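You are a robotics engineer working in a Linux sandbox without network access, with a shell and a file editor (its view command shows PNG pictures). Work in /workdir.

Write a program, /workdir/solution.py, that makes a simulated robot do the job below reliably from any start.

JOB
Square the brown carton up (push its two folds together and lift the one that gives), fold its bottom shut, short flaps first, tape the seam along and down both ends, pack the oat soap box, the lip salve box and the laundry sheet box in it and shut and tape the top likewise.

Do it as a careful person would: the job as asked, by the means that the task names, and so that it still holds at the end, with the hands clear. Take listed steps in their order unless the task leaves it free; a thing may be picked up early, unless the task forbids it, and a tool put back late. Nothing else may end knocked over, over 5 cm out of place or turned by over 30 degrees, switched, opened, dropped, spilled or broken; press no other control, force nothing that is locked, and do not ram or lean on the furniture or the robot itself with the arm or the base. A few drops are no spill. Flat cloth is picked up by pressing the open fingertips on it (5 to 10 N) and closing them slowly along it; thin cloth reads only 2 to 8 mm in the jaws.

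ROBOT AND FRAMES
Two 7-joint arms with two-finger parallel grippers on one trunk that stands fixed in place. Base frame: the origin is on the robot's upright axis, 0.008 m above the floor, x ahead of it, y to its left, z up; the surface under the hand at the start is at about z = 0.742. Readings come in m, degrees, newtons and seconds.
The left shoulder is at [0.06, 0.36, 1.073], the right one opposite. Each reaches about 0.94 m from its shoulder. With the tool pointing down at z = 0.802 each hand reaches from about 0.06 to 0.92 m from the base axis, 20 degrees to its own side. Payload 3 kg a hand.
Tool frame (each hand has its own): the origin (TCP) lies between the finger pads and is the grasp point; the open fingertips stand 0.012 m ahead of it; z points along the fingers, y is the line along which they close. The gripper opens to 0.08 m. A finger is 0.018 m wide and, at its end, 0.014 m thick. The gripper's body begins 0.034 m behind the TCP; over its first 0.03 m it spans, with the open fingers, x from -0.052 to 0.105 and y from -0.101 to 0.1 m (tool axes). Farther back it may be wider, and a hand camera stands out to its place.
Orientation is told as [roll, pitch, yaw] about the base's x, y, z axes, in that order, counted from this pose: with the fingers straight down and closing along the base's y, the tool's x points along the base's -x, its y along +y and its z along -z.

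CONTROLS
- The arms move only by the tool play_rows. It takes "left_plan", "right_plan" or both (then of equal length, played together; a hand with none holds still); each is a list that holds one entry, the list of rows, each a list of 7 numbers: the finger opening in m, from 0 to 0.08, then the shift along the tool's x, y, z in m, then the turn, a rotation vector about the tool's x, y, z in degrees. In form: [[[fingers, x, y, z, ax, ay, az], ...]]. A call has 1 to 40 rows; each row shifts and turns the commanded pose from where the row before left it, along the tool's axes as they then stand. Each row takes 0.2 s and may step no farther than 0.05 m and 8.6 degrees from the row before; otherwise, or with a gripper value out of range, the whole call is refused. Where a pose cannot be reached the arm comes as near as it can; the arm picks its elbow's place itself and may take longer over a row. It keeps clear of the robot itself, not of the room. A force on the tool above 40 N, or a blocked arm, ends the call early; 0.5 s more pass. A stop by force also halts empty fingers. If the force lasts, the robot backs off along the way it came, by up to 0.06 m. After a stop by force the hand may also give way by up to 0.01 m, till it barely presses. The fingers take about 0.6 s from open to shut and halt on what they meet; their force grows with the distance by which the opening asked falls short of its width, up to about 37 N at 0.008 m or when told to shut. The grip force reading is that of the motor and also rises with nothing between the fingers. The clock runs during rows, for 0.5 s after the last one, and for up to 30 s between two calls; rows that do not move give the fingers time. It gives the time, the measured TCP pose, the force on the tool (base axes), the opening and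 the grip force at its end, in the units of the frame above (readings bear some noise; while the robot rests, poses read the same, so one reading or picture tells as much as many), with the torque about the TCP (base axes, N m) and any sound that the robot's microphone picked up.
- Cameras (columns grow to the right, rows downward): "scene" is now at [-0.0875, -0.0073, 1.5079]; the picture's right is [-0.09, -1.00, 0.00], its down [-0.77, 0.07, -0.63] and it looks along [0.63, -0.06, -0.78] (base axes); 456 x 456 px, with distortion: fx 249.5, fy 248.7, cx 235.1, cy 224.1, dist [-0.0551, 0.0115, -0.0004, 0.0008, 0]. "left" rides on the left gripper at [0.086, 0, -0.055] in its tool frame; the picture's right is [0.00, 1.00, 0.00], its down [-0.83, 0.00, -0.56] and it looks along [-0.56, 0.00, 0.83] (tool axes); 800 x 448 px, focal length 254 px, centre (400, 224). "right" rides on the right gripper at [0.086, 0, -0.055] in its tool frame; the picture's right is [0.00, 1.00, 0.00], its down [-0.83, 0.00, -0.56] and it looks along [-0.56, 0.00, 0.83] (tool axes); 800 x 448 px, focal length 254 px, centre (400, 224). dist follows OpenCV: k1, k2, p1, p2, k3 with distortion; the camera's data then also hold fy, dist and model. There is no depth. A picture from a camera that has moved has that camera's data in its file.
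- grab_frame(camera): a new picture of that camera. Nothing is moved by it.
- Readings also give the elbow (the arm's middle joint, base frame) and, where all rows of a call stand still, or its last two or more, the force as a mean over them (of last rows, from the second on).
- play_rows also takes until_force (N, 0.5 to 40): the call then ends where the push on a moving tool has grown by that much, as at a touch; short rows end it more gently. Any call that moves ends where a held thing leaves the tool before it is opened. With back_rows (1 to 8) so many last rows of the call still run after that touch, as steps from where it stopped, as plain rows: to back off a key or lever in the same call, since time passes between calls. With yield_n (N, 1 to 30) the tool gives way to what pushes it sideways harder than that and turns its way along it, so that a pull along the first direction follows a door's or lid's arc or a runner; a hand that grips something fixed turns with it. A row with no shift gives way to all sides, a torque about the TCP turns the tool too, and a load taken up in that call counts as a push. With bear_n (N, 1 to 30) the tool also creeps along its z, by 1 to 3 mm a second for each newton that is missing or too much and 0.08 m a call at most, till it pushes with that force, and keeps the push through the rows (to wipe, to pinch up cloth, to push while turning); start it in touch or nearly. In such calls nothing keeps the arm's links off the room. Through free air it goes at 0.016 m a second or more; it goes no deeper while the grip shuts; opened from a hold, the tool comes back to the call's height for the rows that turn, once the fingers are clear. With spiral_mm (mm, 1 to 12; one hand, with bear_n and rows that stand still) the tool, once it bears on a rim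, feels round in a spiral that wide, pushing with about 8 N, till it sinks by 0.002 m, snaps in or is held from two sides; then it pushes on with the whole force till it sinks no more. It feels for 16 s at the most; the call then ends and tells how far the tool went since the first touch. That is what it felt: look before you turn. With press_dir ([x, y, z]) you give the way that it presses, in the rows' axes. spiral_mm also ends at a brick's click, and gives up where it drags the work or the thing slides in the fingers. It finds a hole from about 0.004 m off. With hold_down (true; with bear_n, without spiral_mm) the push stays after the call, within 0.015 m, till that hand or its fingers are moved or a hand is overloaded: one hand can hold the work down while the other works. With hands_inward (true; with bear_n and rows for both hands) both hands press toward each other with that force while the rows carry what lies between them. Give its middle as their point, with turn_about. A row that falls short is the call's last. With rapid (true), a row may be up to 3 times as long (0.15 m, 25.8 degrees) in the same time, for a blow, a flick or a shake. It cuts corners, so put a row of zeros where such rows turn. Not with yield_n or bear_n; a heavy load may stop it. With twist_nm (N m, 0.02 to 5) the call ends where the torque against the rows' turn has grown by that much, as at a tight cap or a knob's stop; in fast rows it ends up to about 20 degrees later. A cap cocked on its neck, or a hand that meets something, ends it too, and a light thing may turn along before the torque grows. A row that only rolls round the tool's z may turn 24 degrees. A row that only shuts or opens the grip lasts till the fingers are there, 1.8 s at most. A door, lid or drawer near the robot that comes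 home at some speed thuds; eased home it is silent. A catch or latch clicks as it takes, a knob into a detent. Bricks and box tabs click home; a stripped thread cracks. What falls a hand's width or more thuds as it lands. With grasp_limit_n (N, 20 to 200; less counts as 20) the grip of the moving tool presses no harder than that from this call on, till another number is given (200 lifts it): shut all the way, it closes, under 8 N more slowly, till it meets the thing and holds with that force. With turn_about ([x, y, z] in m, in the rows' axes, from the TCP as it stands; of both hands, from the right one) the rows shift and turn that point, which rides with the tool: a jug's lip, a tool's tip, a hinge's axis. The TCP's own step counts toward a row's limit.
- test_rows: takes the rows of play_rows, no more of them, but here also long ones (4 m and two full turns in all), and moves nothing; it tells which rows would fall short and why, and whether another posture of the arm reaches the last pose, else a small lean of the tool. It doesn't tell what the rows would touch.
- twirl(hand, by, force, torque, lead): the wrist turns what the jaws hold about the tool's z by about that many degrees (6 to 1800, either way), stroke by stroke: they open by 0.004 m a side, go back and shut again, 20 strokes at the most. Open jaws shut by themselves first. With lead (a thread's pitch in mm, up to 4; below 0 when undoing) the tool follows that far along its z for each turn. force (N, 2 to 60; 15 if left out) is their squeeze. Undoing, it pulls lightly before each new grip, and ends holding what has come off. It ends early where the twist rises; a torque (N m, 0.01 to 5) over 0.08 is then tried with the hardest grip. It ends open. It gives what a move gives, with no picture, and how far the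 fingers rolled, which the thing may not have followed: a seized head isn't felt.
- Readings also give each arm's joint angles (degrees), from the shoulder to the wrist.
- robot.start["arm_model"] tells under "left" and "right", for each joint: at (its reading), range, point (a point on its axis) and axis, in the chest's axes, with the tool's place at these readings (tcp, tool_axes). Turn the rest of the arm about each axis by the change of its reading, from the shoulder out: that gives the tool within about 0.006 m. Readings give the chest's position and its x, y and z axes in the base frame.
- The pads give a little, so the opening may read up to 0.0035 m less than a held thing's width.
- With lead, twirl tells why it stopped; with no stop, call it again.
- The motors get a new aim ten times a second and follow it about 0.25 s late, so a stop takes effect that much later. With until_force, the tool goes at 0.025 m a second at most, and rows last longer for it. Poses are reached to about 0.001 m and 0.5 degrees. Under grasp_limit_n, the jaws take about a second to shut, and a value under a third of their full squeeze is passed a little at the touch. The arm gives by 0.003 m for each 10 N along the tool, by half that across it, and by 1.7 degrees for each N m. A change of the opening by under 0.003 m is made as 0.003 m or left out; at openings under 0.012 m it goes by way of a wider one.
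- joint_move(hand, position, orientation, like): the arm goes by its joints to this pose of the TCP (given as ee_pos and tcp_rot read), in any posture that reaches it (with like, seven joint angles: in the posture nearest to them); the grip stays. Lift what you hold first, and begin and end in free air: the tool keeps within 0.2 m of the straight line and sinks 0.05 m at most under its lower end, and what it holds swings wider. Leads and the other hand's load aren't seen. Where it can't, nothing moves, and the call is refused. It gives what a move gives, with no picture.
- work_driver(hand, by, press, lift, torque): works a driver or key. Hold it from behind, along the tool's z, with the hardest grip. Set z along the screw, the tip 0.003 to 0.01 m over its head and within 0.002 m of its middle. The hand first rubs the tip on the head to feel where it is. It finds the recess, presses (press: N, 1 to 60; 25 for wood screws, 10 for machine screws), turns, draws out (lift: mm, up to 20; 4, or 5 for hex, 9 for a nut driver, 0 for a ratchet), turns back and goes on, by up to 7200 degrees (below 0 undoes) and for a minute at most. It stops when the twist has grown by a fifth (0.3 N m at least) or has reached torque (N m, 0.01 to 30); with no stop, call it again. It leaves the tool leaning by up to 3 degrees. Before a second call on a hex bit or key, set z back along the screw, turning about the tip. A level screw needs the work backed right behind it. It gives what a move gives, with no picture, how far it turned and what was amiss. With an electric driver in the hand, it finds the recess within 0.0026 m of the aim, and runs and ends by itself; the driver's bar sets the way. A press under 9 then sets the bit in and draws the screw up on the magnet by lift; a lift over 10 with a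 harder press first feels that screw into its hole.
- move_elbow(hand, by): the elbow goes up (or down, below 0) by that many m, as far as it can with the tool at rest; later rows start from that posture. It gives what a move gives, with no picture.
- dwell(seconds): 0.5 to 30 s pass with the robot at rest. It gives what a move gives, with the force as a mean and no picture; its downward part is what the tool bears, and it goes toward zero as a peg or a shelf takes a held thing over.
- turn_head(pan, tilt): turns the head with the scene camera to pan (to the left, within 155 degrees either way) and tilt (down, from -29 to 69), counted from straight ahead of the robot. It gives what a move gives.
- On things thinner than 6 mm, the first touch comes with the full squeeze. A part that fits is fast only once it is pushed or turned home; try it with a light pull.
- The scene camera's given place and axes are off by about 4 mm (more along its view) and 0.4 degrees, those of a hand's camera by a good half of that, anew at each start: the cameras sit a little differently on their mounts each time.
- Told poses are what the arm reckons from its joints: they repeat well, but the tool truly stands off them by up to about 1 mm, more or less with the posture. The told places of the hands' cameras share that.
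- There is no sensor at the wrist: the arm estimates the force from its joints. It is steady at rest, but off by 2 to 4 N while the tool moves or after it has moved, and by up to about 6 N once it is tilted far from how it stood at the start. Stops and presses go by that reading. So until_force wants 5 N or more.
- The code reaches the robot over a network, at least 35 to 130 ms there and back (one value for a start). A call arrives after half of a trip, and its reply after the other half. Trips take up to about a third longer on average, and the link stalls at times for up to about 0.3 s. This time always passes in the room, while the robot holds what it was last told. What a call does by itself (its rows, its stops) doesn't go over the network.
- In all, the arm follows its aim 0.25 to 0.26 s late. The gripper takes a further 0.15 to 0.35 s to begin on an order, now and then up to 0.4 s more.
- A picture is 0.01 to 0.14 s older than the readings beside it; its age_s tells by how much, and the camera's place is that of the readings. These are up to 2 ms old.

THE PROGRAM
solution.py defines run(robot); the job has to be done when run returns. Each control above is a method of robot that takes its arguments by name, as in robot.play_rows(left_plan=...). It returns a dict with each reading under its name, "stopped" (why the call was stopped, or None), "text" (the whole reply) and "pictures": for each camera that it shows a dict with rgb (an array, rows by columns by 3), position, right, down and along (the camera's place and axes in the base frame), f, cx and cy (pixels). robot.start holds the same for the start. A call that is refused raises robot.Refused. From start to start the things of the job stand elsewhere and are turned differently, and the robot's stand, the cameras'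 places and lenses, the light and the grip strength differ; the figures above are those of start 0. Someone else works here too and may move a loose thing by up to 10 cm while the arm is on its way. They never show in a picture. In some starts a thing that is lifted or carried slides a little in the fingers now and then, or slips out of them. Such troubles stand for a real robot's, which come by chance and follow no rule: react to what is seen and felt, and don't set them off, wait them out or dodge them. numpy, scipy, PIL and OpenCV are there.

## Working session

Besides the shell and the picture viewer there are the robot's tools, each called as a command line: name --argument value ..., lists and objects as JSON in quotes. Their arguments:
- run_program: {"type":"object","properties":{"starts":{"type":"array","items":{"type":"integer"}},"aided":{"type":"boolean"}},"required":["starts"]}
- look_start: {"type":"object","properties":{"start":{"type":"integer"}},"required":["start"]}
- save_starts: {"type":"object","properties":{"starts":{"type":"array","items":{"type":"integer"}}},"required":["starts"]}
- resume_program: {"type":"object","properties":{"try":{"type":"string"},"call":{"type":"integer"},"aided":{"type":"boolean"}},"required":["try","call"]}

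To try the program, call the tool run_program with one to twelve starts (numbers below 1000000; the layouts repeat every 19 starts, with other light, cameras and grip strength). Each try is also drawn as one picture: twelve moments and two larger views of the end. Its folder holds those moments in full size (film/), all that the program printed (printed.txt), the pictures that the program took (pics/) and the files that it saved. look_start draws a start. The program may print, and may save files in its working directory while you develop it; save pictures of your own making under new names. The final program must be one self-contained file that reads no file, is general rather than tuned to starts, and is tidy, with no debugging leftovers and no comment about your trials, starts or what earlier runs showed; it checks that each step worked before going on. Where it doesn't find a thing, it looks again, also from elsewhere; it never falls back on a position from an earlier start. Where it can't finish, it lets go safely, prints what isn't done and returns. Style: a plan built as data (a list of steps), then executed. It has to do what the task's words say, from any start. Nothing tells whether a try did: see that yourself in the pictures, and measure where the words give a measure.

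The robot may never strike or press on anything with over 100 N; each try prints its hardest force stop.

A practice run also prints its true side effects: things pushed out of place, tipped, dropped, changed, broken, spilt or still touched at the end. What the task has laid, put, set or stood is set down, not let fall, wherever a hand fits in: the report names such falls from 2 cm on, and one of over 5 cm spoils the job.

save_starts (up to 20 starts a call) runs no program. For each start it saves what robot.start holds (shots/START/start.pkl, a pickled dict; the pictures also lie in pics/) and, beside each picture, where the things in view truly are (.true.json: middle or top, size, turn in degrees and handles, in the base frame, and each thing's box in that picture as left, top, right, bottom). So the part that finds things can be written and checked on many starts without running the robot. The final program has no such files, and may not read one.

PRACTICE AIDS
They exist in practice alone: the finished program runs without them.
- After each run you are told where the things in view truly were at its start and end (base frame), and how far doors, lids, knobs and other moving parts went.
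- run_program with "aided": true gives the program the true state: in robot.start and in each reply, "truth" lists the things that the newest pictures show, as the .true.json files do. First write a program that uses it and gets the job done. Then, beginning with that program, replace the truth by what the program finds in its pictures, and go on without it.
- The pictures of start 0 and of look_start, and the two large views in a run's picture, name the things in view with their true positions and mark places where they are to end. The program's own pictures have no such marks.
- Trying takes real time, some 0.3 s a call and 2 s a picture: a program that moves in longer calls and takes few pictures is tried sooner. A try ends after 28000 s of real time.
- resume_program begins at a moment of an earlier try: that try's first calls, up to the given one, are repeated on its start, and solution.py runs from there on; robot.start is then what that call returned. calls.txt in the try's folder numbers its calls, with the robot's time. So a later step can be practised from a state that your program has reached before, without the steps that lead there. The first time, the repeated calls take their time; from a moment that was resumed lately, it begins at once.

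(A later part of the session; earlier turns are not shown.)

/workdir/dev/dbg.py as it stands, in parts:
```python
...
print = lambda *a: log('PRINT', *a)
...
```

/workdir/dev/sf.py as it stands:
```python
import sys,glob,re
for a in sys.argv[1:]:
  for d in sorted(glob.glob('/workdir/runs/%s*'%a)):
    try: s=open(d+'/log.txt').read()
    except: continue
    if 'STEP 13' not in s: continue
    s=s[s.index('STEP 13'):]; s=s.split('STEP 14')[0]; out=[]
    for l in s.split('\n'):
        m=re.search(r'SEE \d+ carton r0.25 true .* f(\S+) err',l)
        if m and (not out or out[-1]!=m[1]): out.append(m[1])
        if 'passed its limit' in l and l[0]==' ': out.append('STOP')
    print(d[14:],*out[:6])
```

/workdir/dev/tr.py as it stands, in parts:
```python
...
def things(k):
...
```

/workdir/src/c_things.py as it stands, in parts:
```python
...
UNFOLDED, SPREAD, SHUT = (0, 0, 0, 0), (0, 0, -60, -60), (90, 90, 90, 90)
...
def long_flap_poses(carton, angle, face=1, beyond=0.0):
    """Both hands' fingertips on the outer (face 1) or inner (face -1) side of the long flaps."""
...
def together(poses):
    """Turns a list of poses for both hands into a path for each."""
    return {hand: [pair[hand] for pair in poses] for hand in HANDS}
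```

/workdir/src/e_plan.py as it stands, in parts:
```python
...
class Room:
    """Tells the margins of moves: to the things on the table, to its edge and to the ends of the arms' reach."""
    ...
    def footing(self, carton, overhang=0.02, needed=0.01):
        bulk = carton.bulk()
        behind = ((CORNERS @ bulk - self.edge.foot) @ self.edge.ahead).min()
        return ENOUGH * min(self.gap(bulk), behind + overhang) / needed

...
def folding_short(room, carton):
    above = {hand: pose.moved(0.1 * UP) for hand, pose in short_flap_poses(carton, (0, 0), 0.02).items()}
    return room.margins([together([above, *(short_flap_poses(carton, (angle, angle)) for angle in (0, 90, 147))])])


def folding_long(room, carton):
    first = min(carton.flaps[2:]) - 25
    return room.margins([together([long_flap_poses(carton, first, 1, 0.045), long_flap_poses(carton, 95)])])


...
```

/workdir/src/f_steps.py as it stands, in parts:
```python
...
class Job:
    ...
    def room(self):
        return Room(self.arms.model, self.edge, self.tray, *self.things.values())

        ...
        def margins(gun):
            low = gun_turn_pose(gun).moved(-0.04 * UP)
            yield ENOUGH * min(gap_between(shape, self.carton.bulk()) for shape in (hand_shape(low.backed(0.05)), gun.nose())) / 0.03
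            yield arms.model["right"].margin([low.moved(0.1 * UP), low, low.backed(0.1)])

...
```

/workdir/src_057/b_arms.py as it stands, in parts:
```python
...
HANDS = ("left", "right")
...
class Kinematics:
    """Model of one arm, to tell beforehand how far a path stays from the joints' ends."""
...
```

```bash
cd /workdir && sed -i "s/'STEP 13'/A/g; s/'STEP 14'/B/; 1a import os; A='STEP %s '%os.environ.get('S',13); B='STEP %d '%(int(os.environ.get('S',13))+1)" dev/sf.py && S=6 python3 dev/sf.py 063 071 | tr '\n' ';'; echo; for r in 57 60 61 62 63 64 65; do echo $r $(grep -P "^ \d+ t\d+ \| l \S+,(8[0-9]|9[0-3])\d F \S+ w(79|80).* \| r \S+,(8[4-9]|9[0-6])\d F \S+ w(79|80)" runs/071_start$r/log.txt | awk '{split($5,a,",");split($13,b,","); if (b[3]-a[3]>5 && b[3]-a[3]<40) print "#"$1,a[3],$7,b[3],$15";"}'); done; python3 dev/see.py 071_start64:509 >/dev/null 2>&1; ls runs/071_start64/pics | grep "^51[0-3]" 
```

```text
063_start52 86,88,-0,-1;063_start53 87,88,-2,-1;063_start54 88,88,-2,-1;063_start56 87,89,0,-0;063_start57 88,88,-0,-1;063_start58 87,89,-2,-2;071_start57 88,88,-1,-2;071_start59 88,88,-1,-2;071_start60 87,89,-1,-2;071_start61 88,88,-2,-1;071_start62 87,89,-1,-1;071_start63 86,88,0,-1;071_start64 87,89,-0,-0;071_start65 87,88,-1,-2;
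57 #82 890 3,-0,6 899 -2,-1,4; #84 921 2,-1,-1 948 0,0,-1; #354 892 2,0,2 924 0,0,0; #357 824 1,-2,3 853 -2,3,4; #361 824 3,-1,3 854 -3,0,5; #362 851 0,0,1 882 -2,-1,2; #380 846 2,0,-1 874 0,-1,2;
60 #93 891 1,-0,4 900 -4,0,6; #95 922 -1,-0,-1 950 -0,2,1; #368 894 -3,-0,0 926 -1,2,1; #373 848 -2,-2,0 876 -1,2,-0;
61 #76 907 2,1,6 916 -4,0,5; #78 938 0,-3,-1 966 -1,1,-1; #334 909 0,-1,2 942 -0,1,-1; #337 833 2,-2,5 842 -3,2,4; #339 864 1,-0,2 892 0,1,-2;
62 #85 905 3,1,4 915 -3,2,4; #87 936 -0,1,-0 964 1,-0,0; #345 908 -1,1,1 940 1,0,-1; #348 831 3,3,4 841 -3,-1,4; #350 862 0,2,0 890 2,1,-0;
63 #94 893 3,0,7 902 -2,-1,6; #96 924 1,1,-0 952 1,-2,1; #369 896 1,0,2 927 -0,-1,2; #374 851 -2,2,0 877 -1,-0,0;
64 #84 898 2,-1,4 908 -2,2,4; #86 929 -0,1,-0 957 1,-0,-2; #507 901 -0,-0,-1 933 1,-0,-0; #510 834 3,-0,2 866 -1,0,2; #514 833 2,1,4 866 -1,0,4; #515 860 -1,2,-1 893 1,0,-2; #533 856 -1,0,-1 884 1,0,-2;
65 #82 897 1,-0,3 907 -3,1,3; #84 929 0,-1,-1 957 -1,-0,0; #303 900 -0,-1,-1 932 -0,-1,0; #308 855 1,-1,-1 883 -0,-0,0;
513_left.json
513_left.png
```

```bash
cd /workdir && export OMP_NUM_THREADS=1 && cat > dev/st.py <<'E'
# st.py: load(run, step) -> job-like namespace, offline
import glob,pickle,sys,types
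exec(''.join(open(f).read() for f in sorted(glob.glob('/workdir/src/*.py'))))
np.set_printoptions(precision=3,suppress=True,linewidth=200)
def dec(v):
    if isinstance(v,tuple) and len(v) and isinstance(v[0],str) and v[0]=='@': return globals()[v[1]](**dec(v[2]))
    if isinstance(v,dict): return {k:dec(x) for k,x in v.items()}
    return v
def load(run,step):
    s=pickle.load(open(glob.glob('/workdir/runs/%s*/state%02d.pkl'%(run,step))[0],'rb')); j=types.SimpleNamespace(**dec(s['job']))
    j.model={h:Kinematics(s['arm_model'][h],np.array([0,0,1.073])) for h in HANDS}; j.room=Room(j.model,j.edge,j.tray,*j.things.values()); return j
E
cat > dev/e50.py <<'E'
exec(open('dev/st.py').read())
j=load('071_start59',13)
for x,y,h in ((.595,-.3,79),(.595,-.3,70),(.57,-.187,70),(.57,-.187,60),(.57,-.25,70),(.55,-.25,60),(.556,-.371,70),(.56,-.3,60)):
    c=replace(j.carton,foot=np.array([x,y,j.table]),heading=h,flaps=UNFOLDED)
    print(x,y,h,np.round([j.room.footing(c),*folding_short(j.room,c)]),np.round(list(folding_long(j.room,c))),np.round(list(j.room.margins([together([long_flap_poses(c,16,-1,0.1),long_flap_poses(c,-35,-1)])]))))
E
python3 dev/e50.py; python3 - <<'E'
import json,glob
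import numpy as np
for s in range(19):
    T={}
    for f in glob.glob('/workdir/shots/%d/pics/*.true.json'%s):
        d=json.load(open(f)); 
        for t in (d['things'] if isinstance(d,dict) else d): T[t['name']]=t
    if s in (2,5): print(s,[(n,t['centre'],t.get('size')) for n,t in T.items() if 'carton ' not in n and 'box' not in n or 'leaflet' in n])
E
```

```text
0.595 -0.3 79 [ 31. -82.  30.  36.  -5.] [225.  19.  36.  32.] [257.   2.  35.   6.]
0.595 -0.3 70 [ 19. -74.  34.  37.  13.] [221.  13.  31.  27.] [241. -13.  30.   7.]
0.57 -0.187 70 [53.  8. 38. 40. 22.] [196.  36.  22.  20.] [285.  31.  23.   6.]
0.57 -0.187 60 [38. 32. 32. 42. 29.] [197.  32.  15.  13.] [282.  28.  19.   8.]
0.57 -0.25 70 [61. -3. 43. 41. 21.] [194.  28.  24.  21.] [285.  21.  24.   5.]
0.55 -0.25 60 [83. 71. 41. 46. 26.] [192.  27.  13.  14.] [284.  21.  15.   6.]
0.556 -0.371 70 [70. 11. 25. 43.  8.] [178.  -8.  28.  34.] [216. -35.  27.  17.]
0.56 -0.3 60 [63. 38. 40. 45. 24.] [245.  14.  17.  17.] [275.  -2.  18.   3.]
2 [('brown carton', [0.561, -0.277, 0.759], [0.22, 0.101, 0.004]), ('toiletries tray', [0.573, 0.096, 0.762], [0.17, 0.26, 0.01]), ('red tape gun', [0.593, -0.64, 0.786], [0.307, 0.125, 0.058]), ('orange t-shirt', [0.909, 0.151, 0.793], None)]
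5 [('brown carton', [0.559, -0.047, 0.759], [0.22, 0.101, 0.004]), ('toiletries tray', [0.554, 0.266, 0.763], [0.17, 0.26, 0.01]), ('red tape gun', [0.587, -0.444, 0.787], [0.307, 0.125, 0.058]), ('carton leaflet', [0.923, -0.048, 0.89], [0.42, 0.193, 0.265])]
```

```bash
cd /workdir && ls && wc -l src/*.py && grep -n "^def \|^class " src/f_steps.py
```

```text
dev
ed.py
ev.sh
last.sh
lg.sh
m.png
m_r.png
m_scene.png
mk.py
mont.py
pic.sh
pics
runs
shots
show.py
sm.py
sm.sh
solution.py
src
src_042
src_046
src_049
src_057
start0
two.sh
  158 src/a_base.py
  227 src/b_arms.py
  331 src/c_things.py
  337 src/d_eyes.py
  190 src/e_plan.py
  600 src/f_steps.py
 1843 total
6:class Job:
559:class Step(NamedTuple):
583:def run(robot):
```

```bash
cd /workdir && cat src/e_plan.py
```

```text
# ---------------------------------------------------------------- choosing places and ways

ENOUGH = 15  # a margin, in degrees at the joints, beyond which more is no better; room is scaled to match
SECOND_BEST = 10  # the margin given to a place that will do for now, but calls for another slide later
WORK_DEPTH = 0.4  # the work keeps to this strip along the table's near edge
SKEWS = (0, -16, 16)  # so far askew the fingers may close on a box
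SWEET_SPOT = np.array([0.61, -0.13, 0.75])  # where the two arms work together most easily


def choose(options, margins, favour=0):
    """The first option whose least margin is enough, else the best one; `favour` is granted to the very first."""
    queue = [(-ENOUGH, rank, iter(margins(option)), option) for rank, option in enumerate(options)]
    while True:
        bound, rank, rest, option = heappop(queue)
        margin = next(rest, None)
        if margin is None:
            return option
        heappush(queue, (max(bound, -margin - favour * (rank == 0)), rank, rest, option))


class Room:
    """Tells the margins of moves: to the things on the table, to its edge and to the ends of the arms' reach."""

    def __init__(self, models, edge, tray, gun, *boxes):
        self.models, self.edge, self.gun, self.boxes = models, edge, gun, boxes
        shoulders = [[shoulder, *np.diag([0.13, 0.13, 0.3])] for shoulder in SHOULDER.values()]
        self.things = np.vstack([shoulders, gun.nose(), *(thing.shape() for thing in (tray, gun, *boxes))])
        self.points = outline_points(self.things)

    def gap(self, shape):
        corners = CORNERS @ shape
        inside = WORK_DEPTH - (corners - self.edge.foot) @ (self.edge.ahead - 0.45 * UP)
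        return min(inside.min(), outside(shape, self.points), outside(self.things, corners))

    def footing(self, carton, overhang=0.02, needed=0.01):
        bulk = carton.bulk()
        behind = ((CORNERS @ bulk - self.edge.foot) @ self.edge.ahead).min()
        return ENOUGH * min(self.gap(bulk), behind + overhang) / needed

    def margins(self, moves):
        """A move is a path for one hand, or for both in step."""
        for move in moves:
            yield ENOUGH * min(self.gap(hand_shape(pose)) for path in move.values() for pose in path) / 0.006
        for move in moves:
            postures = {}
            for hand, path in move.items():
                postures[hand], margin = self.models[hand].follow(path)
                yield margin
            if len(move) == 2:
                yield ENOUGH * arm_gap(self.models, postures) / 0.03


def headroom(thing, carton):
    """The margin between the carton and a hand that takes the thing."""
    return ENOUGH * gap_between(carton.bulk(), thing.headroom()) / 0.01


def squaring(room, carton):
    cradled = [{"left": stop_pose(carton, corner, 0), "right": cradle_pose(carton, corner, 0)} for corner in (22, 60, 88)]
    return room.margins([together([fold_poses(carton, corner, press) for corner, press in ((2, -0.012), (20, 0), (70, 0))]),
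                         together(cradled), {"right": [cradle_pose(carton, 133, 0)]}])


def standing(room, carton, spot, stages=None):
    path = stand_up_path(carton, spot)
    return room.margins([{"left": [path[0].backed(0.05), *path[1::3], path[-1]][:stages]}])


def folding_short(room, carton):
    above = {hand: pose.moved(0.1 * UP) for hand, pose in short_flap_poses(carton, (0, 0), 0.02).items()}
    return room.margins([together([above, *(short_flap_poses(carton, (angle, angle)) for angle in (0, 90, 147))])])


def folding_long(room, carton):
    first = min(carton.flaps[2:]) - 25
    return room.margins([together([long_flap_poses(carton, first, 1, 0.045), long_flap_poses(carton, 95)])])


def taping(room, carton):
    stroke = [(END, 0.012, 80), (0.06, 0.01, 80), (-0.02, 0.01, 66), (-END, 0.01, 45), (-END - 0.015, -0.03, 23)]
    poses = [roller_pose(carton, *station) for station in stroke]
    steady = [steady_pose(carton, 0, lean) for lean in (28, 28, PAD_LEAN, PAD_LEAN)]
    yield headroom(room.gun, carton) / 2
    yield from room.margins([{"right": gun_approach(carton)[1::2] + poses[:2], "left": [straddle_pose(carton, 0)]},
                             {"right": poses[1:], "left": steady}])


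def rolling(room, carton):
    rolls = [roll_poses(carton, 0.18, 0, roll) for roll in sweep(0, 180, 45)]
    return room.margins([together([roll_poses(carton, 0.102, -0.02, 0), *rolls,
                                   roll_poses(carton, 0.078, 0, 180), roll_poses(carton, 0.078, -0.02, 180)])])


def packing_hand(box, carton):
    """The hand that has less far to reach, and how far that is."""
    reach, hand = min((max(norm(from_shoulder(hand, thing.foot)) for thing in (box, carton)), hand) for hand in HANDS)
    return hand, reach


def box_grips(box, skews):
    """The ways to hold a box. Fingers that close askew turn it into line."""
    return [box_pose(replace(box, heading=box.heading + skew), side)
            for skew in skews for side in sorted((-1, 1), key=lambda side: side * box.ahead[0])]


def easiest_grip(model, box, carton, skews=(0,)):
    """The best way to hold a box, and its margin."""
    def margins(pose):
        postures, margin = model.follow([pose, pose.moved(0.2 * UP)])
        wrist_room = norm(model.balls(postures)[0][0, :, None] - outline_points(carton.shape())).min() - ARM_THICKNESS / 2
        return [min(margin, np.interp(wrist_room, [-0.005, 0.012], [SECOND_BEST, ENOUGH]))]

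    pose = choose(box_grips(box, skews), margins)
    return pose, margins(pose)[0]


def packing(room, carton):
    """For the first of the boxes that are left; it is a lesser matter if the flaps hang over the others."""
    spread, (box, *later) = replace(carton, flaps=SPREAD), room.boxes
    hand, reach = packing_hand(box, carton)
    yield ENOUGH * (0.82 - reach) / 0.03
    yield min([headroom(box, spread), *(max(headroom(other, spread), SECOND_BEST) for other in later)])
    yield from room.margins([together([long_flap_poses(carton, angle, -1) for angle in (10, -105)])])
    yield from folding_long(room, spread)
    yield easiest_grip(room.models[hand], replace(box, foot=carton.foot, heading=carton.heading), spread)[1]
    yield easiest_grip(room.models[hand], box, spread, SKEWS)[1]


def slide_way(carton, before, heading, after, step):
    """Straight, turning and straight again: both at once would let the carton drift between the hands."""
    pivot = carton.point(ahead=before)
    turning = [replace(carton, foot=pivot, heading=angle) for angle in sweep(carton.heading, heading, step)]
    return [carton, *turning, replace(turning[-1], foot=turning[-1].point(ahead=after))]


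def plan_drag(room, carton):
    """The flat carton's way to where it leaves both hands room within their reach; none where it lies well."""
    def margins(way):
        if way:
            yield room.footing(way[0], 0.06, 0.004)
            yield room.footing(way[1], 0.06)
            yield from room.margins([{"right": [drag_pose(place, 0) for place in (carton, *way)]}])
        squared = replace((carton, *way)[-1], corner=90)
        yield room.footing(squared.varied(np.append(-0.04 * squared.right, np.zeros(6))), 0.06)
        yield from squaring(room, squared)
        yield from standing(room, squared, squared, 3)

    def placed(right, ahead, angle):
        heading = carton.heading + angle
        return replace(carton, heading=heading, foot=carton.point(HALF_WIDTH + right, ahead) + HALF_WIDTH * level(heading + 90))

    steps = np.arange(-0.15, 0.16, 0.025)
    changes = sorted(product(steps, steps, range(-24, 25, 12)), key=lambda change: norm(np.multiply(change, [1, 1, 0.006])))
    ways = [(placed(0, ahead, angle / 2), placed(right, ahead, angle)) for right, ahead, angle in changes[1:]]
    return choose([(), *ways], margins, favour=4)


def plan_spot(room, carton):
    """Where to stand the squared carton up."""
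    def margins(spot):
        yield room.footing(spot, needed=0.02)
        yield from standing(room, carton, spot)
        yield from folding_long(room, spot)
        yield from (max(margin, SECOND_BEST) for margin in folding_short(room, spot))

    sideways = (SWEET_SPOT - room.edge.foot) @ room.edge.right + np.arange(-0.18, 0.19, 0.03)
    spots = [Carton(room.edge.point(right, ahead), heading, "inverted")
             for heading, ahead, right in product((70, 60, 80, 50, 90), np.arange(0.14, 0.23, 0.02), sideways)]
    return choose(sorted(spots, key=lambda spot: norm((spot.foot - SWEET_SPOT)[:2])), margins)


def plan_slide(room, carton, chore):
    """The shortest slide to a place that suits the chore; none where its present place does."""
    def margins(slide):
        if not slide:  # however poor the place, a slide that runs into something is worse
            yield max(-ENOUGH / 2, min(room.footing(replace(carton, flaps=UNFOLDED), needed=0.005), *chore(room, carton)))
            return
        way = slide_way(replace(carton, flaps=UNFOLDED), *slide, 25)
        yield room.footing(way[-1])
        for place in way[1:-1]:
            yield room.footing(place, needed=0.005)
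        yield from chore(room, way[-1])
        yield from room.margins([together([slide_poses(place, -0.02) for place in way])])

    steps = np.arange(-0.16, 0.17, 0.04)
    slides = sorted(product(steps, range(40, 135, 10), steps),
                    key=lambda slide: abs(slide[0]) + abs(slide[2]) + 0.002 * abs(slide[1] - carton.heading))
    return choose([(), *slides], margins, favour=ENOUGH - SECOND_BEST)
```

```bash
cd /workdir && sed -n 1,330p src/f_steps.py
```

```text
# ---------------------------------------------------------------- the steps

VIEW_SIDE = {"left": 120, "right": 280}


class Job:
    """What is known of the work, and the steps that do it."""

    def __init__(self, robot):
        self.arms = Arms(robot)
        self.eyes = Eyes(self.arms)
        self.table = SWEET_SPOT[2]
        self.carton = self.gun_home = self.tray = self.edge = None
        self.forms = []  # what else the carton may look like after the move under way
        self.things = {}  # the tape gun, then the boxes that are not packed yet
        self.views = {}
        self.tape_laid = False  # by what was heard
        self.pile = CARD
        self.lifted = None  # the box that was taken last
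        self.carrying = ()
        self.put_back = None  # how to be rid of what is being carried

    # -- getting about and looking

    def room(self):
        return Room(self.arms.model, self.edge, self.tray, *self.things.values())

    def rest_pose(self, hand):
        return Pose(np.array([0.44, 0.27 if hand == "left" else -0.5, self.table + 0.36]), FINGERS_DOWN, 0.08)

    def travel(self, goals):
        tall = self.carton is None or any(form.stance == "inverted" for form in (self.carton, *self.forms))
        self.arms.travel(goals, self.table + (0.33 if tall else 0.27))

    def rest(self, *hands):
        self.travel({hand: self.rest_pose(hand) for hand in hands or HANDS})

    def viewpoint(self, hand, target, swing, rise):
        height = self.table + 0.39 + 0.7 * (target[2] - self.table) + rise
        poses = [view_pose(target, VIEW_SIDE[hand] + swing - back, distance, height)
                 for distance in np.arange(0.23, 0.5, 0.05) for back in ((0, -20) if hand == "left" else (0, 20, 40))]
        return choose(poses, lambda pose: [self.arms.model[hand].margin([pose])])

    def look(self, name, find, target, hands=HANDS):
        """Lifts the hands to look at `target`, from one side after another and then farther off, till `find` succeeds."""
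        beyond = SWEET_SPOT + [0.15, 0, 0]
        for aim, swing, rise in ((target, 0, 0), (target, -35, 0.05), (target, 30, -0.03), (beyond, 0, 0.08)):
            self.travel({hand: self.viewpoint(hand, aim, swing, rise) for hand in hands})
            views = self.eyes.views(*hands)
            self.views.update(zip(hands, views))
            if found := find(views):
                return found
        raise Trouble(f"the {name} is not to be seen")

    def look_at_carton(self, hands=HANDS, **expected):
        self.carton = replace(self.carton, **expected)
        guesses = [self.carton, *self.forms]
        self.carton = self.look("carton", lambda views: best_fit(views, [find_carton(views, guess, 0.25) for guess in guesses]),
                                guesses[-1].middle_point(), hands)
        self.forms = []
        return self.carton

    def approach_carton(self, poses):
        """Goes to the poses before a touch, and makes sure that nobody has moved the carton meanwhile."""
        carton, goals = self.carton, {hand: poses.get(hand, self.rest_pose(hand)) for hand in HANDS}
        self.travel(goals)
        if not still_there(self.eyes.views(*HANDS), carton):
            if not self.look_at_carton().near(carton):
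                raise Trouble("the carton has been moved")
            self.travel(goals)

    def hover(self, name, hand, find, grip_pose, get_at):
        """Brings a hand over a thing, and follows that till it is seen where it was expected."""
        for _ in range(5):
            thing = get_at(self.things[name])
            above = {hand: grip_pose(thing).moved(0.115 * UP).opened(0.08)}
            self.travel(above)
            seen = self.things[name] = (find(self.eyes.views(hand), thing, 0.16)
                                        or self.look(name, lambda views: find(views, thing, 0.6), thing.foot, (hand,)))
            if seen.near(thing):
                self.travel(above)
                return seen
        raise Trouble(f"the {name} does not stay in its place")

    def holds_something(self):
        return self.carrying == HANDS or any(self.arms.opening(hand) > 0.0008 for hand in self.carrying)

    def set_down(self):
        if self.arms.shift({hand: -0.3 * UP for hand in self.carrying}, step=0.004, until_force=8):
            self.carrying = ()

    def let_go(self):
        """Sets down what is being carried, and takes both hands out of the way."""
        arms = self.arms

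        def release():
            arms.move({hand: arms.pose(hand).opened(min(0.08, arms.opening(hand) + 0.015)) for hand in HANDS})
            arms.move({hand: arms.aim[hand].backed(0.03) for hand in HANDS}, step=0.01)

        for _ in range(2):
            with suppress(Trouble, arms.robot.Refused):
                if self.holds_something():
                    self.put_back()
        if self.holds_something():
            raise Trouble("what is in the hand could not be set down")
        self.carrying = ()
        for move in (release, partial(self.rest, "right"), partial(self.rest, "left"), self.rest):
            with suppress(Trouble, arms.robot.Refused):
                move()

    def recover(self):
        """Gets the hands free, looks at the carton, and takes a gun that has slipped back to its place."""
        self.let_go()
        if self.tray:
            self.look_at_carton()
        if self.gun_home:
            self.rest("left")
            self.take_gun()
            self.lay_gun_down()
        self.rest()

    # -- finding the things

    def seek(self, name, find, target, hands=HANDS):
        """Tries the last pictures first."""
        return find([self.views[hand] for hand in hands]) or self.look(name, find, target, hands)

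    def find_work(self):
        self.rest()
        self.views = dict(zip(HANDS, self.eyes.views(*HANDS)))
        flat = Carton(SWEET_SPOT, 0.0, "lying", FLAT)
        carton = self.carton = self.seek("carton", lambda views: find_carton(views, flat, 0.45, 0.02), SWEET_SPOT)
        self.table = carton.foot[2]

    def find_neighbours(self):
        carton = self.carton
        self.edge = self.seek("table's edge", lambda views: find_table_edge(views, carton), carton.point(ahead=-0.15))
        gun = Gun(carton.point(0.42), carton.heading)
        self.things[GUN] = self.seek(GUN, lambda views: find_gun(views, gun, 0.5), gun.foot, ("right",))
        for name, (size, _) in BOXES.items():
            box = Box(carton.foot + [0, 0.33, TRAY_FLOOR], 0.0, size, name)
            self.things[name] = self.seek(name, lambda views: find_box(views, box, 0.35), box.foot, ("left",))
        feet = np.array([self.things[name].foot for name in BOXES])
        self.tray = Box(feet.mean(0) - TRAY_FLOOR * UP, azimuth(feet[-1] - feet[0]), TRAY_SIZE)

    def feel_table(self):
        """Takes the table's height from a touch on the flat carton."""
        arms, carton = self.arms, self.carton
        self.approach_carton({"right": drag_pose(carton, -0.1)})
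        arms.move({"right": drag_pose(carton, -0.018)}, step=0.02)
        for _ in range(3):
            touched = arms.move({"right": drag_pose(carton, 0.012)}, step=0.0015, until_force=8)
            height = arms.pose("right").place[2] - 0.012 - FLAT_TOP
            if touched and abs(height - self.table) < 0.008:
                self.table, self.carton = height, replace(carton, foot=np.append(carton.foot[:2], height))
                return
        raise Trouble("the table is not felt where it was seen")

    # -- opening the carton

    def make_room(self):
        arms = self.arms
        for _ in range(3):
            way = plan_drag(self.room(), self.carton)
            if not way:
                break
            if norm(arms.aim["right"].place - drag_pose(self.carton, 0).place) > 0.02:
                self.approach_carton({"right": drag_pose(self.carton, -0.03)})
            arms.move({"right": drag_pose(self.carton, 0.005)}, step=0.003)
            arms.move({"right": [drag_pose(place, 0.005) for place in way]}, step=0.008, angle=3)
            if self.look_at_carton(foot=way[-1].foot, heading=way[-1].heading).near(way[-1]):
                break

    def touch_table(self, hand):
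        """Lowers the fingertips onto the table; tells how much higher than reckoned this arm finds it."""
        arms, start = self.arms, self.arms.aim[hand]
        if not arms.shift({hand: -0.02 * UP}, step=0.0015, until_force=6):
            raise Trouble("the table is not felt where it was seen")
        lowest = (CORNERS @ hand_shape(arms.pose(hand)))[..., 2].min()
        arms.move({hand: start})
        return (lowest - self.table) * UP

    def open_up(self):
        """Pushes the two folds together and lifts the right one; the carton springs half way back."""
        arms = self.arms
        if self.carton.corner < 10:
            self.make_room()
            self.look_at_carton()
        carton = self.carton
        if carton.corner > 15:
            return
        beside = fold_poses(carton, carton.corner, -0.01)
        self.approach_carton({hand: beside[hand].moved(0.07 * UP) for hand in HANDS})
        arms.move({hand: beside[hand].moved(0.005 * UP) for hand in HANDS}, step=0.01)
        errors = {hand: self.touch_table(hand) for hand in HANDS}

        def path(corners, presses):
            return together([{hand: pose.moved(errors[hand]) for hand, pose in fold_poses(carton, corner, np.interp(corner, *presses)).items()}
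                             for corner in corners])

        self.forms = [replace(carton, corner=25)]
        arms.move(path([carton.corner], ([0], [-0.01])), step=0.002)
        arms.move(path(sweep(carton.corner, 70, 2), ([6, 20, 35], [0.01, 0.005, 0.003])), step=0.004)
        arms.wait(3)
        arms.move({"right": path(sweep(67, 16, 3), ([16, 36], [-0.012, 0]))["right"]})
        if self.look_at_carton().corner < 15:
            raise Trouble("the fold has slipped off the fingers")

    def square_up(self):
        """Held well past square, the creases give, so that it springs back no farther than square."""
        arms, carton = self.arms, self.carton

        def cradle(corner):
            return cradle_pose(carton, corner, np.interp(corner, [68, 82, 105, 130], [-0.003, 0.008, 0.008, 0.001]))

        first = min(carton.corner, 75)
        beside = {"left": stop_pose(carton, first, -0.012), "right": cradle_pose(carton, first, -0.005).moved(0.015 * carton.right)}
        self.approach_carton({hand: beside[hand].moved(0.06 * UP) for hand in HANDS})
        self.forms = [replace(carton, corner=corner) for corner in (45, 65, 88)]
        arms.move(beside, step=0.008)
        arms.move(together([{"left": stop_pose(carton, corner, 0.001), "right": cradle(corner)} for corner in sweep(first, 88, 2)]), step=0.006)
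        left = arms.aim["left"]
        arms.move({"left": [left.moved(0.02 * UP - 0.03 * carton.right), left.moved(0.2 * UP - 0.15 * carton.right)]}, step=0.02)
        arms.move({"right": [cradle(corner) for corner in sweep(90, 134, 2)]})
        arms.wait(10)
        arms.move({"right": [cradle_pose(carton, corner, np.interp(corner, [90, 120], [-0.004, 0])) for corner in sweep(131, 80, 3)]})
        if abs(self.look_at_carton().corner - 90) > 12:
            raise Trouble("the carton does not stay square")

    def stand_up(self):
        arms, carton = self.arms, self.carton
        if carton.stance == "inverted":
            return
        spot = plan_spot(self.room(), carton)
        grip, *path = stand_up_path(carton, spot)
        self.approach_carton({"left": grip.backed(0.05).opened(0.05)})
        arms.move({"left": grip.opened(0.05)}, step=0.015)
        arms.grip("left", 0.0)
        if not arms.holds("left", CARD):
            raise Trouble("the flap is not between the fingers")
        self.carrying, self.put_back, self.forms = ("left",), self.set_down, [spot]
        arms.move({"left": path}, step=0.015)
        self.carrying = ()
        arms.grip("left", 0.04)
        if self.look_at_carton().stance != "inverted":
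            raise Trouble("the carton has fallen back")

    def place_for(self, chore):
        """Slides the carton between the hands to where there is room and reach for what comes next."""
        arms = self.arms
        for _ in range(3):
            carton = self.carton
            slide = plan_slide(self.room(), carton, chore)
            if not slide:
                break
            if min(carton.flaps[2:]) < -20:
                self.raise_long_flaps()
                continue
            way = slide_way(carton, *slide, 4)
            self.approach_carton(slide_poses(carton, -0.022))
            arms.move(together([slide_poses(place, 0.001) for place in way]), step=0.006)
            arms.move(slide_poses(way[-1], -0.022), step=0.006)
            if self.look_at_carton(foot=way[-1].foot, heading=way[-1].heading).near(way[-1]):
                break

    def turn_over(self):
        """Either way up its outline is much the same: the tape tells which way up it stands."""
        arms, carton = self.arms, replace(self.carton, stance="inverted", flaps=SHUT)

        def bottom_up():
            return taped_share(self.views.values(), replace(self.carton, stance="inverted")) > 0.6

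        if bottom_up():
            self.carton, first, last = carton, carton.lid - 0.078, 0.078
            self.approach_carton(roll_poses(carton, first, -0.02, 0))
            arms.move(roll_poses(carton, first, 0.007, 0), step=0.004)
            self.carrying, self.put_back = HANDS, self.set_down
            arms.move(together([roll_poses(carton, 0.18, 0.007, roll) for roll in sweep(0, 180, 6)]), step=0.01)
            arms.move(roll_poses(carton, last + 0.012, 0.007, 180), step=0.01)
            arms.move(roll_poses(carton, last, 0.007, 180), step=0.004)
            self.carrying = ()
            arms.move(roll_poses(carton, last, -0.02, 180), step=0.004)
        self.look_at_carton(stance="upright", flaps=UNFOLDED)
        if bottom_up():
            raise Trouble("the carton has not turned with the hand")

    # -- the flaps

    def fold_short_flaps(self):
        """Bends them well past shut, so that they stay level by themselves: else the long ones jam on them."""
        arms, bends = self.arms, np.array([151.0, 151.0])
        if max(self.carton.flaps[2:]) > 3:
            self.bend_long_flaps(-35, -6)
        for _ in range(3):
            carton = self.carton
            first = np.interp(carton.flaps[:2], [-30, 0, 15, 90], [-30, 0, 0, 70])
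            self.approach_carton(short_flap_poses(carton, first, 0.02))
            self.carton, *self.forms = (replace(carton, flaps=(rest, rest, *carton.flaps[2:]), corner=90) for rest in (5, 88))
            arms.move(together([short_flap_poses(carton, angles) for angles in np.linspace(first, bends, 21)]), step=0.008)
            arms.wait(15)
            arms.move(together([short_flap_poses(carton, angles) for angles in np.linspace(bends, 70, 9)]), step=0.01)
            rest = np.array(self.look_at_carton().flaps[:2])
            if rest.min() > 82:
                return
            bends = np.clip(bends + (90 - rest) * 0.8, 130, 160)
        raise Trouble("the short flaps do not stay down")

    def bend_long_flaps(self, bend, rest):
        """Pushes them, inward or outward, to `bend`, from where they should spring back to `rest`; gives where they do."""
        arms, carton, face = self.arms, self.carton, np.sign(bend - rest)
        first = min(carton.flaps[2:]) - 25 if face > 0 else max(carton.flaps[2:]) + 10
        self.approach_carton(long_flap_poses(carton, first, face, 0.045))
        self.carton = replace(carton, flaps=(*carton.flaps[:2], rest, rest))
        arms.move(together([long_flap_poses(carton, angle, face) for angle in sweep(first, bend, 6)]), step=0.008)
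        arms.wait(5)
        arms.move(together([long_flap_poses(carton, angle, face) for angle in sweep(bend, rest - 15 * face, 10)]), step=0.01)
        return self.look_at_carton().flaps[2:]

    def fold_long_flaps(self):
        if min(self.bend_long_flaps(98, 48)) < 30:
            raise Trouble("the long flaps spring open")

    def raise_long_flaps(self):
        if min(self.bend_long_flaps(26, 6)) < -20:
            raise Trouble("the long flaps do not stay up")

    def spread_long_flaps(self):
        if max(self.bend_long_flaps(-105, SPREAD[2])) > -45:
            raise Trouble("the long flaps spring back over the opening")
```

```bash
cd /workdir && sed -n 330,600p src/f_steps.py
```

```text
    # -- packing

    def pack(self, name):
        """The boxes go one on the other, since the hand fits into the carton only in its middle."""
        def packed():
            return name == self.lifted and shows_inside(self.views.values(), self.things[name], self.carton)

        if not packed():
            if max(self.carton.flaps[2:]) > -45:
                self.spread_long_flaps()
            hand, _ = packing_hand(self.things[name], self.carton)
            self.take_box(hand, name)
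            self.lay_in(hand, name)
            self.look_at_carton()
            if not packed():
                raise Trouble(f"the {name} is not in the carton")
        self.pile += BOXES[self.things.pop(name).name][0][2]

    def make_way(self, hand, *things):
        """Rests a hand far enough out for the other one to work at these things."""
        pose, out = self.rest_pose(hand), level(90 if hand == "left" else -90)
        self.travel({hand: pose.moved(out * max(0, *((thing.foot - pose.place) @ out + 0.34 for thing in things)))})

    def take_box(self, hand, name):
        arms, carton = self.arms, self.carton

        def grip_pose(box):
            return easiest_grip(arms.model[hand], box, carton, SKEWS)[0]

        def get_at(box):
            if headroom(box, carton) < -2 * ENOUGH:
                raise Trouble(f"the {name} lies too near the carton")
            self.make_way(OTHER[hand], box, carton)
            return box

        def put_back():
            arms.carry(hand, grip.moved(0.02 * UP), self.table + 0.25)
            self.release_box(hand, grip)

        box = self.hover(name, hand, find_box, grip_pose, get_at)
        width = box.size[1]
        grip = min(box_grips(box, SKEWS), key=lambda pose: norm(turn_between(pose.axes, arms.aim[hand].axes)))
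        if width < BOXES[name][0][1]:
            self.topple(hand, box)
            raise Trouble(f"the {name} had to be laid flat first")
        arms.move({hand: grip.moved(0.045 * UP).opened(width + 0.016)}, step=0.02)
        arms.move({hand: grip.opened(width + 0.016)}, step=0.005, until_force=10)
        arms.grip(hand, 0.0, grasp_limit_n=20)
        if not arms.holds(hand, width):
            raise Trouble(f"the {name} is not between the fingers")
        self.carrying, self.put_back, self.lifted = (hand,), put_back, name

    def topple(self, hand, box):
        """Pushes over a box that stands on its edge; the fingertips rise from where they meet it, lest it slide."""
        _, width, height = box.size
        way = box.right * np.sign(box.right @ (self.tray.foot - box.foot))
        pose = Pose(box.point(up=height - 0.002) - (width / 2 + 0.012) * way, FINGERS_DOWN, 0.0)
        self.travel({hand: pose.moved(0.05 * UP - 0.015 * way)})
        self.arms.grip(hand, 0.0)
        self.arms.move({hand: [pose.moved(-0.015 * way), pose, pose.moved(height * (0.7 * way + 0.2 * UP))]}, step=0.006)

    def lay_in(self, hand, name):
        arms, carton = self.arms, self.carton
        box = Box(carton.point(up=self.pile), carton.heading, BOXES[name][0], name)
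        goal, _ = easiest_grip(arms.model[hand], box, carton)
        above = goal.moved((0.2 - self.pile) * UP)
        arms.carry(hand, above, self.table + 0.25)
        views = self.eyes.views(*HANDS, loads=[replace(box, foot=carton.point(up=0.2))])
        seen = carton if still_there(views, carton) else find_carton(views, carton, 0.16)
        if not (seen and seen.near(carton)):
            raise Trouble("the carton has been moved")
        arms.move({hand: goal.moved(0.02 * UP)}, step=0.012)
        self.release_box(hand, goal)
        arms.move({hand: above.opened(arms.aim[hand].opening)}, step=0.02)

    def release_box(self, hand, pose):
        self.arms.move({hand: pose.moved(-0.002 * UP)}, step=0.003, until_force=7)
        self.carrying = ()
        self.arms.grip(hand, self.arms.opening(hand) + 0.018, grasp_limit_n=200)

    # -- taping

    def tape(self):
        def holds():
            return self.tape_laid and taped_share(self.views.values(), self.carton) > 0.8

        if not holds():
            self.hold_flaps()
            self.take_gun()
            self.lay_tape()
            self.put_gun_back()
            self.look_at_carton()
            if not holds():
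                raise Trouble("the tape does not hold all along")
        self.tape_laid = False

    def hold_flaps(self):
        """The left hand presses the long flaps shut; that may shift the carton."""
        carton = self.carton
        self.approach_carton({"left": straddle_pose(carton, -0.08)})
        self.arms.move({"left": straddle_pose(carton, 0.010)}, step=0.006)
        shut = replace(carton, flaps=SHUT)
        self.carton = find_carton(self.eyes.views(*HANDS), shut, 0.05) or self.look_at_carton(("right",), flaps=SHUT)
        self.forms = [replace(self.carton, flaps=carton.flaps)]

    def take_gun(self):
        """A gun that has fallen and rolled over is first brought onto its side plate again."""
        arms = self.arms
        for _ in range(5):
            gun = self.hover(GUN, "right", find_gun, lambda gun: gun_grip_pose(replace(gun, roll=0)), self.get_at_gun)
            self.gun_home = self.gun_home or replace(gun, roll=0)
            grip, width = gun_grip_pose(gun), REEL_WIDTH if gun.roll % 180 else HANDLE_WIDTH
            grip = grip.opened(min(0.08, width + 0.038))
            arms.move({"right": [grip.moved(0.04 * UP), grip]}, step=0.01)
            arms.grip("right", 0.0)
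            if not arms.holds("right", width):
                raise Trouble("the tape gun is not between the fingers")
            self.carrying, self.put_back = ("right",), self.set_down if gun.roll else self.put_gun_back
            arms.shift({"right": 0.1 * UP}, step=0.02)
            if not gun.roll:
                return
            self.turn_gun(gun.roll)
        raise Trouble("the tape gun does not come to lie on its side plate")

    def get_at_gun(self, gun):
        """Where the carton leaves the hand no room, fingertips on the gun's reel draw it aside."""
        arms, carton = self.arms, self.carton
        if headroom(gun, carton) > 0:
            return gun
        poses = [Pose(gun.hub() + 0.015 * out + 0.04 * UP, leaning(UP, out, PAD_LEAN - 2), 0.03)
                 for out in (-carton.ahead, carton.right, -carton.right)]
        pose = choose(poses, lambda pose: [ENOUGH * gap_between(hand_shape(pose), carton.bulk()) / 0.005,
                                           arms.model["right"].margin([pose])])
        self.travel({"right": pose.moved(0.04 * UP)})
        arms.shift({"right": -0.05 * UP}, step=0.0015, until_force=8)
        arms.shift({"right": -0.003 * UP}, step=0.001)
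        arms.shift({"right": -0.1 * carton.ahead}, step=0.008)
        gun = self.things[GUN] = self.look(GUN, lambda views: find_gun(views, gun, 0.3), gun.foot - 0.1 * carton.ahead, ("right",))
        if headroom(gun, carton) < 0:
            raise Trouble("the tape gun lies too near the carton")
        return gun

    def turn_gun(self, roll):
        arms, home = self.arms, self.gun_home

        def margins(gun):
            low = gun_turn_pose(gun).moved(-0.04 * UP)
            yield ENOUGH * min(gap_between(shape, self.carton.bulk()) for shape in (hand_shape(low.backed(0.05)), gun.nose())) / 0.03
            yield arms.model["right"].margin([low.moved(0.1 * UP), low, low.backed(0.1)])

        gun = choose([Gun(home.foot, home.heading + change, roll) for change in sorted(range(-80, 81, 20), key=abs)], margins)
        self.things[GUN] = replace(gun, roll=270 if roll == 180 else 0)
        arms.carry("right", gun_turn_pose(gun), self.table + 0.2)
        self.set_down()
        arms.grip("right", min(0.08, arms.opening("right") + 0.038))
        arms.move({"right": arms.aim["right"].backed(0.1)}, step=0.02)

    def press_tape(self, stations, normal, depth, at_ease):
        """Rolls along one face, pressing harder where no tape is heard to come off the roll; tells where it was."""
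        arms, carton, (out, up) = self.arms, self.carton, normal
        enough, ripped = 11 if up else 8, []
        for along, height, pitch in stations:
            while True:
                rise = ROLLER_RADIUS - depth
                arms.move({"right": roller_pose(carton, along + out * rise, height + up * rise, pitch)}, step=0.005)
                push = (arms.force("right") - at_ease) @ (out * carton.right + up * UP)
                if arms.heard("rip") or push > enough or depth > 0.018:
                    break
                depth += 0.0015
            depth -= 0.0003 * max(0.0, push - enough - 2)
            ripped.append(arms.heard("rip"))
            arms.wait(0.5)  # lest two rips sound as one
        return ripped

    def lay_tape(self):
        """Up the far end, along the seam and down the near end, where tipping the gun cuts the tape."""
        arms, carton = self.arms, self.carton
        seam = [(along, 0, np.interp(along, [-END, 0.04], [45, 80])) for along in np.linspace(0.1, -0.109, 12)]
        beside, *approach = gun_approach(carton)
        arms.carry("right", beside, self.table + carton.lid)
        arms.move({"right": approach}, step=0.015)
        at_ease = arms.force("right")
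        ripped = self.press_tape([(END, -down, 80) for down in TAB[::-1]], (1, 0), 0.005, at_ease)
        arms.move({"right": [roller_pose(carton, END + 0.01 * cos(angle), 0.01 * sin(angle), 80) for angle in sweep(0, 90, 30)]}, step=0.005)
        ripped += self.press_tape(seam[:3], (0, 1), 0.005, at_ease)
        self.change_hold()
        ripped += self.press_tape(seam[3:], (0, 1), 0.005, at_ease)
        arms.move({"left": steady_pose(carton, 0.010, PAD_LEAN)}, angle=4)
        arms.move({"right": [roller_pose(carton, -END - out, height, pitch) for out, height, pitch in
                             ((0.010, 0.008, 40), (0.018, 0.002, 32), (0.019, -0.01, 23))]}, step=0.005)
        ripped += self.press_tape([(-END, -down, 23) for down in TAB], (-1, 0), 0.002, arms.force("right"))
        for pitch in range(42, 64, 4):
            arms.move({"right": roller_pose(carton, -END - 0.01, -TAB[-1], pitch)}, step=0.01)
            if arms.heard("snap"):
                break
        self.tape_laid = ripped[0] and ripped[-1] and np.mean(ripped) > 0.8
        arms.shift({"right": -0.04 * carton.right}, step=0.01)
        arms.shift({"right": -0.06 * carton.ahead}, step=0.02)

    def change_hold(self):
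        """Takes the left hand off the seam, round to the side."""
        arms, carton = self.arms, self.carton
        arms.move({"left": straddle_pose(carton, -0.04)}, step=0.01)
        arms.shift({"left": 0.16 * carton.ahead})
        arms.carry("left", steady_pose(carton, -0.04, 28).moved(0.1 * carton.ahead), 0)
        arms.move({"left": steady_pose(carton, -0.015, 28)}, step=0.01)
        arms.move({"left": steady_pose(carton, 0.007, 28)}, step=0.003)

    def put_gun_back(self):
        arms, carton = self.arms, self.carton
        arms.move({"right": raised("right", arms.aim["right"], self.table + carton.lid + 0.23)}, step=0.02)
        arms.shift({"left": 0.05 * UP}, step=0.01)
        arms.shift({"left": 0.12 * carton.ahead})
        self.rest("left")
        self.lay_gun_down()

    def lay_gun_down(self):
        arms, grip = self.arms, gun_grip_pose(self.gun_home)
        if not arms.holds("right", HANDLE_WIDTH):
            raise Trouble("the tape gun has slipped out of the fingers")
        arms.carry("right", grip.moved(0.05 * UP), arms.aim["right"].place[2])
        arms.move({"right": grip}, step=0.004, until_force=12)
        arms.grip("right", 0.06)
        self.carrying, self.things[GUN], self.gun_home = (), self.gun_home, None


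# ---------------------------------------------------------------- the plan

class Step(NamedTuple):
    name: str
    action: Callable
    chore: Callable = None  # the carton is first slid to a place that suits it


PLAN = [Step("find the flat carton", Job.find_work),
        Step("feel how high the table is", Job.feel_table),
        Step("find the table's edge, the tape gun and the boxes", Job.find_neighbours),
        Step("push the carton's folds together and lift one", Job.open_up),
        Step("square the carton up", Job.square_up),
        Step("stand the carton bottom up", Job.stand_up),
        Step("fold the bottom's short flaps", Job.fold_short_flaps, folding_short),
        Step("fold the bottom's long flaps", Job.fold_long_flaps, folding_long),
        Step("tape the bottom's seam along and down both ends", Job.tape, taping),
        Step("turn the carton over", Job.turn_over, rolling),
        *[Step(f"pack the {name}", partial(Job.pack, name=name), packing) for name in BOXES],
        Step("fold the top's short flaps", Job.fold_short_flaps, folding_short),
        Step("fold the top's long flaps", Job.fold_long_flaps, folding_long),
        Step("tape the top's seam along and down both ends", Job.tape, taping),
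        Step("take the hands away", Job.rest)]
ATTEMPTS = 8


def run(robot):
    job = Job(robot)
    for index, step in enumerate(PLAN):
        for attempt in range(ATTEMPTS):
            try:
                if attempt:
                    job.recover()
                if step.chore:
                    job.place_for(step.chore)
                step.action(job)
                break
            except (Trouble, robot.Refused) as trouble:
                print(f"Could not {step.name}: {trouble}")
        else:
            with suppress(Trouble):
                job.let_go()
            print("Not done:", "; ".join(left.name for left in PLAN[index:]))
            return
```

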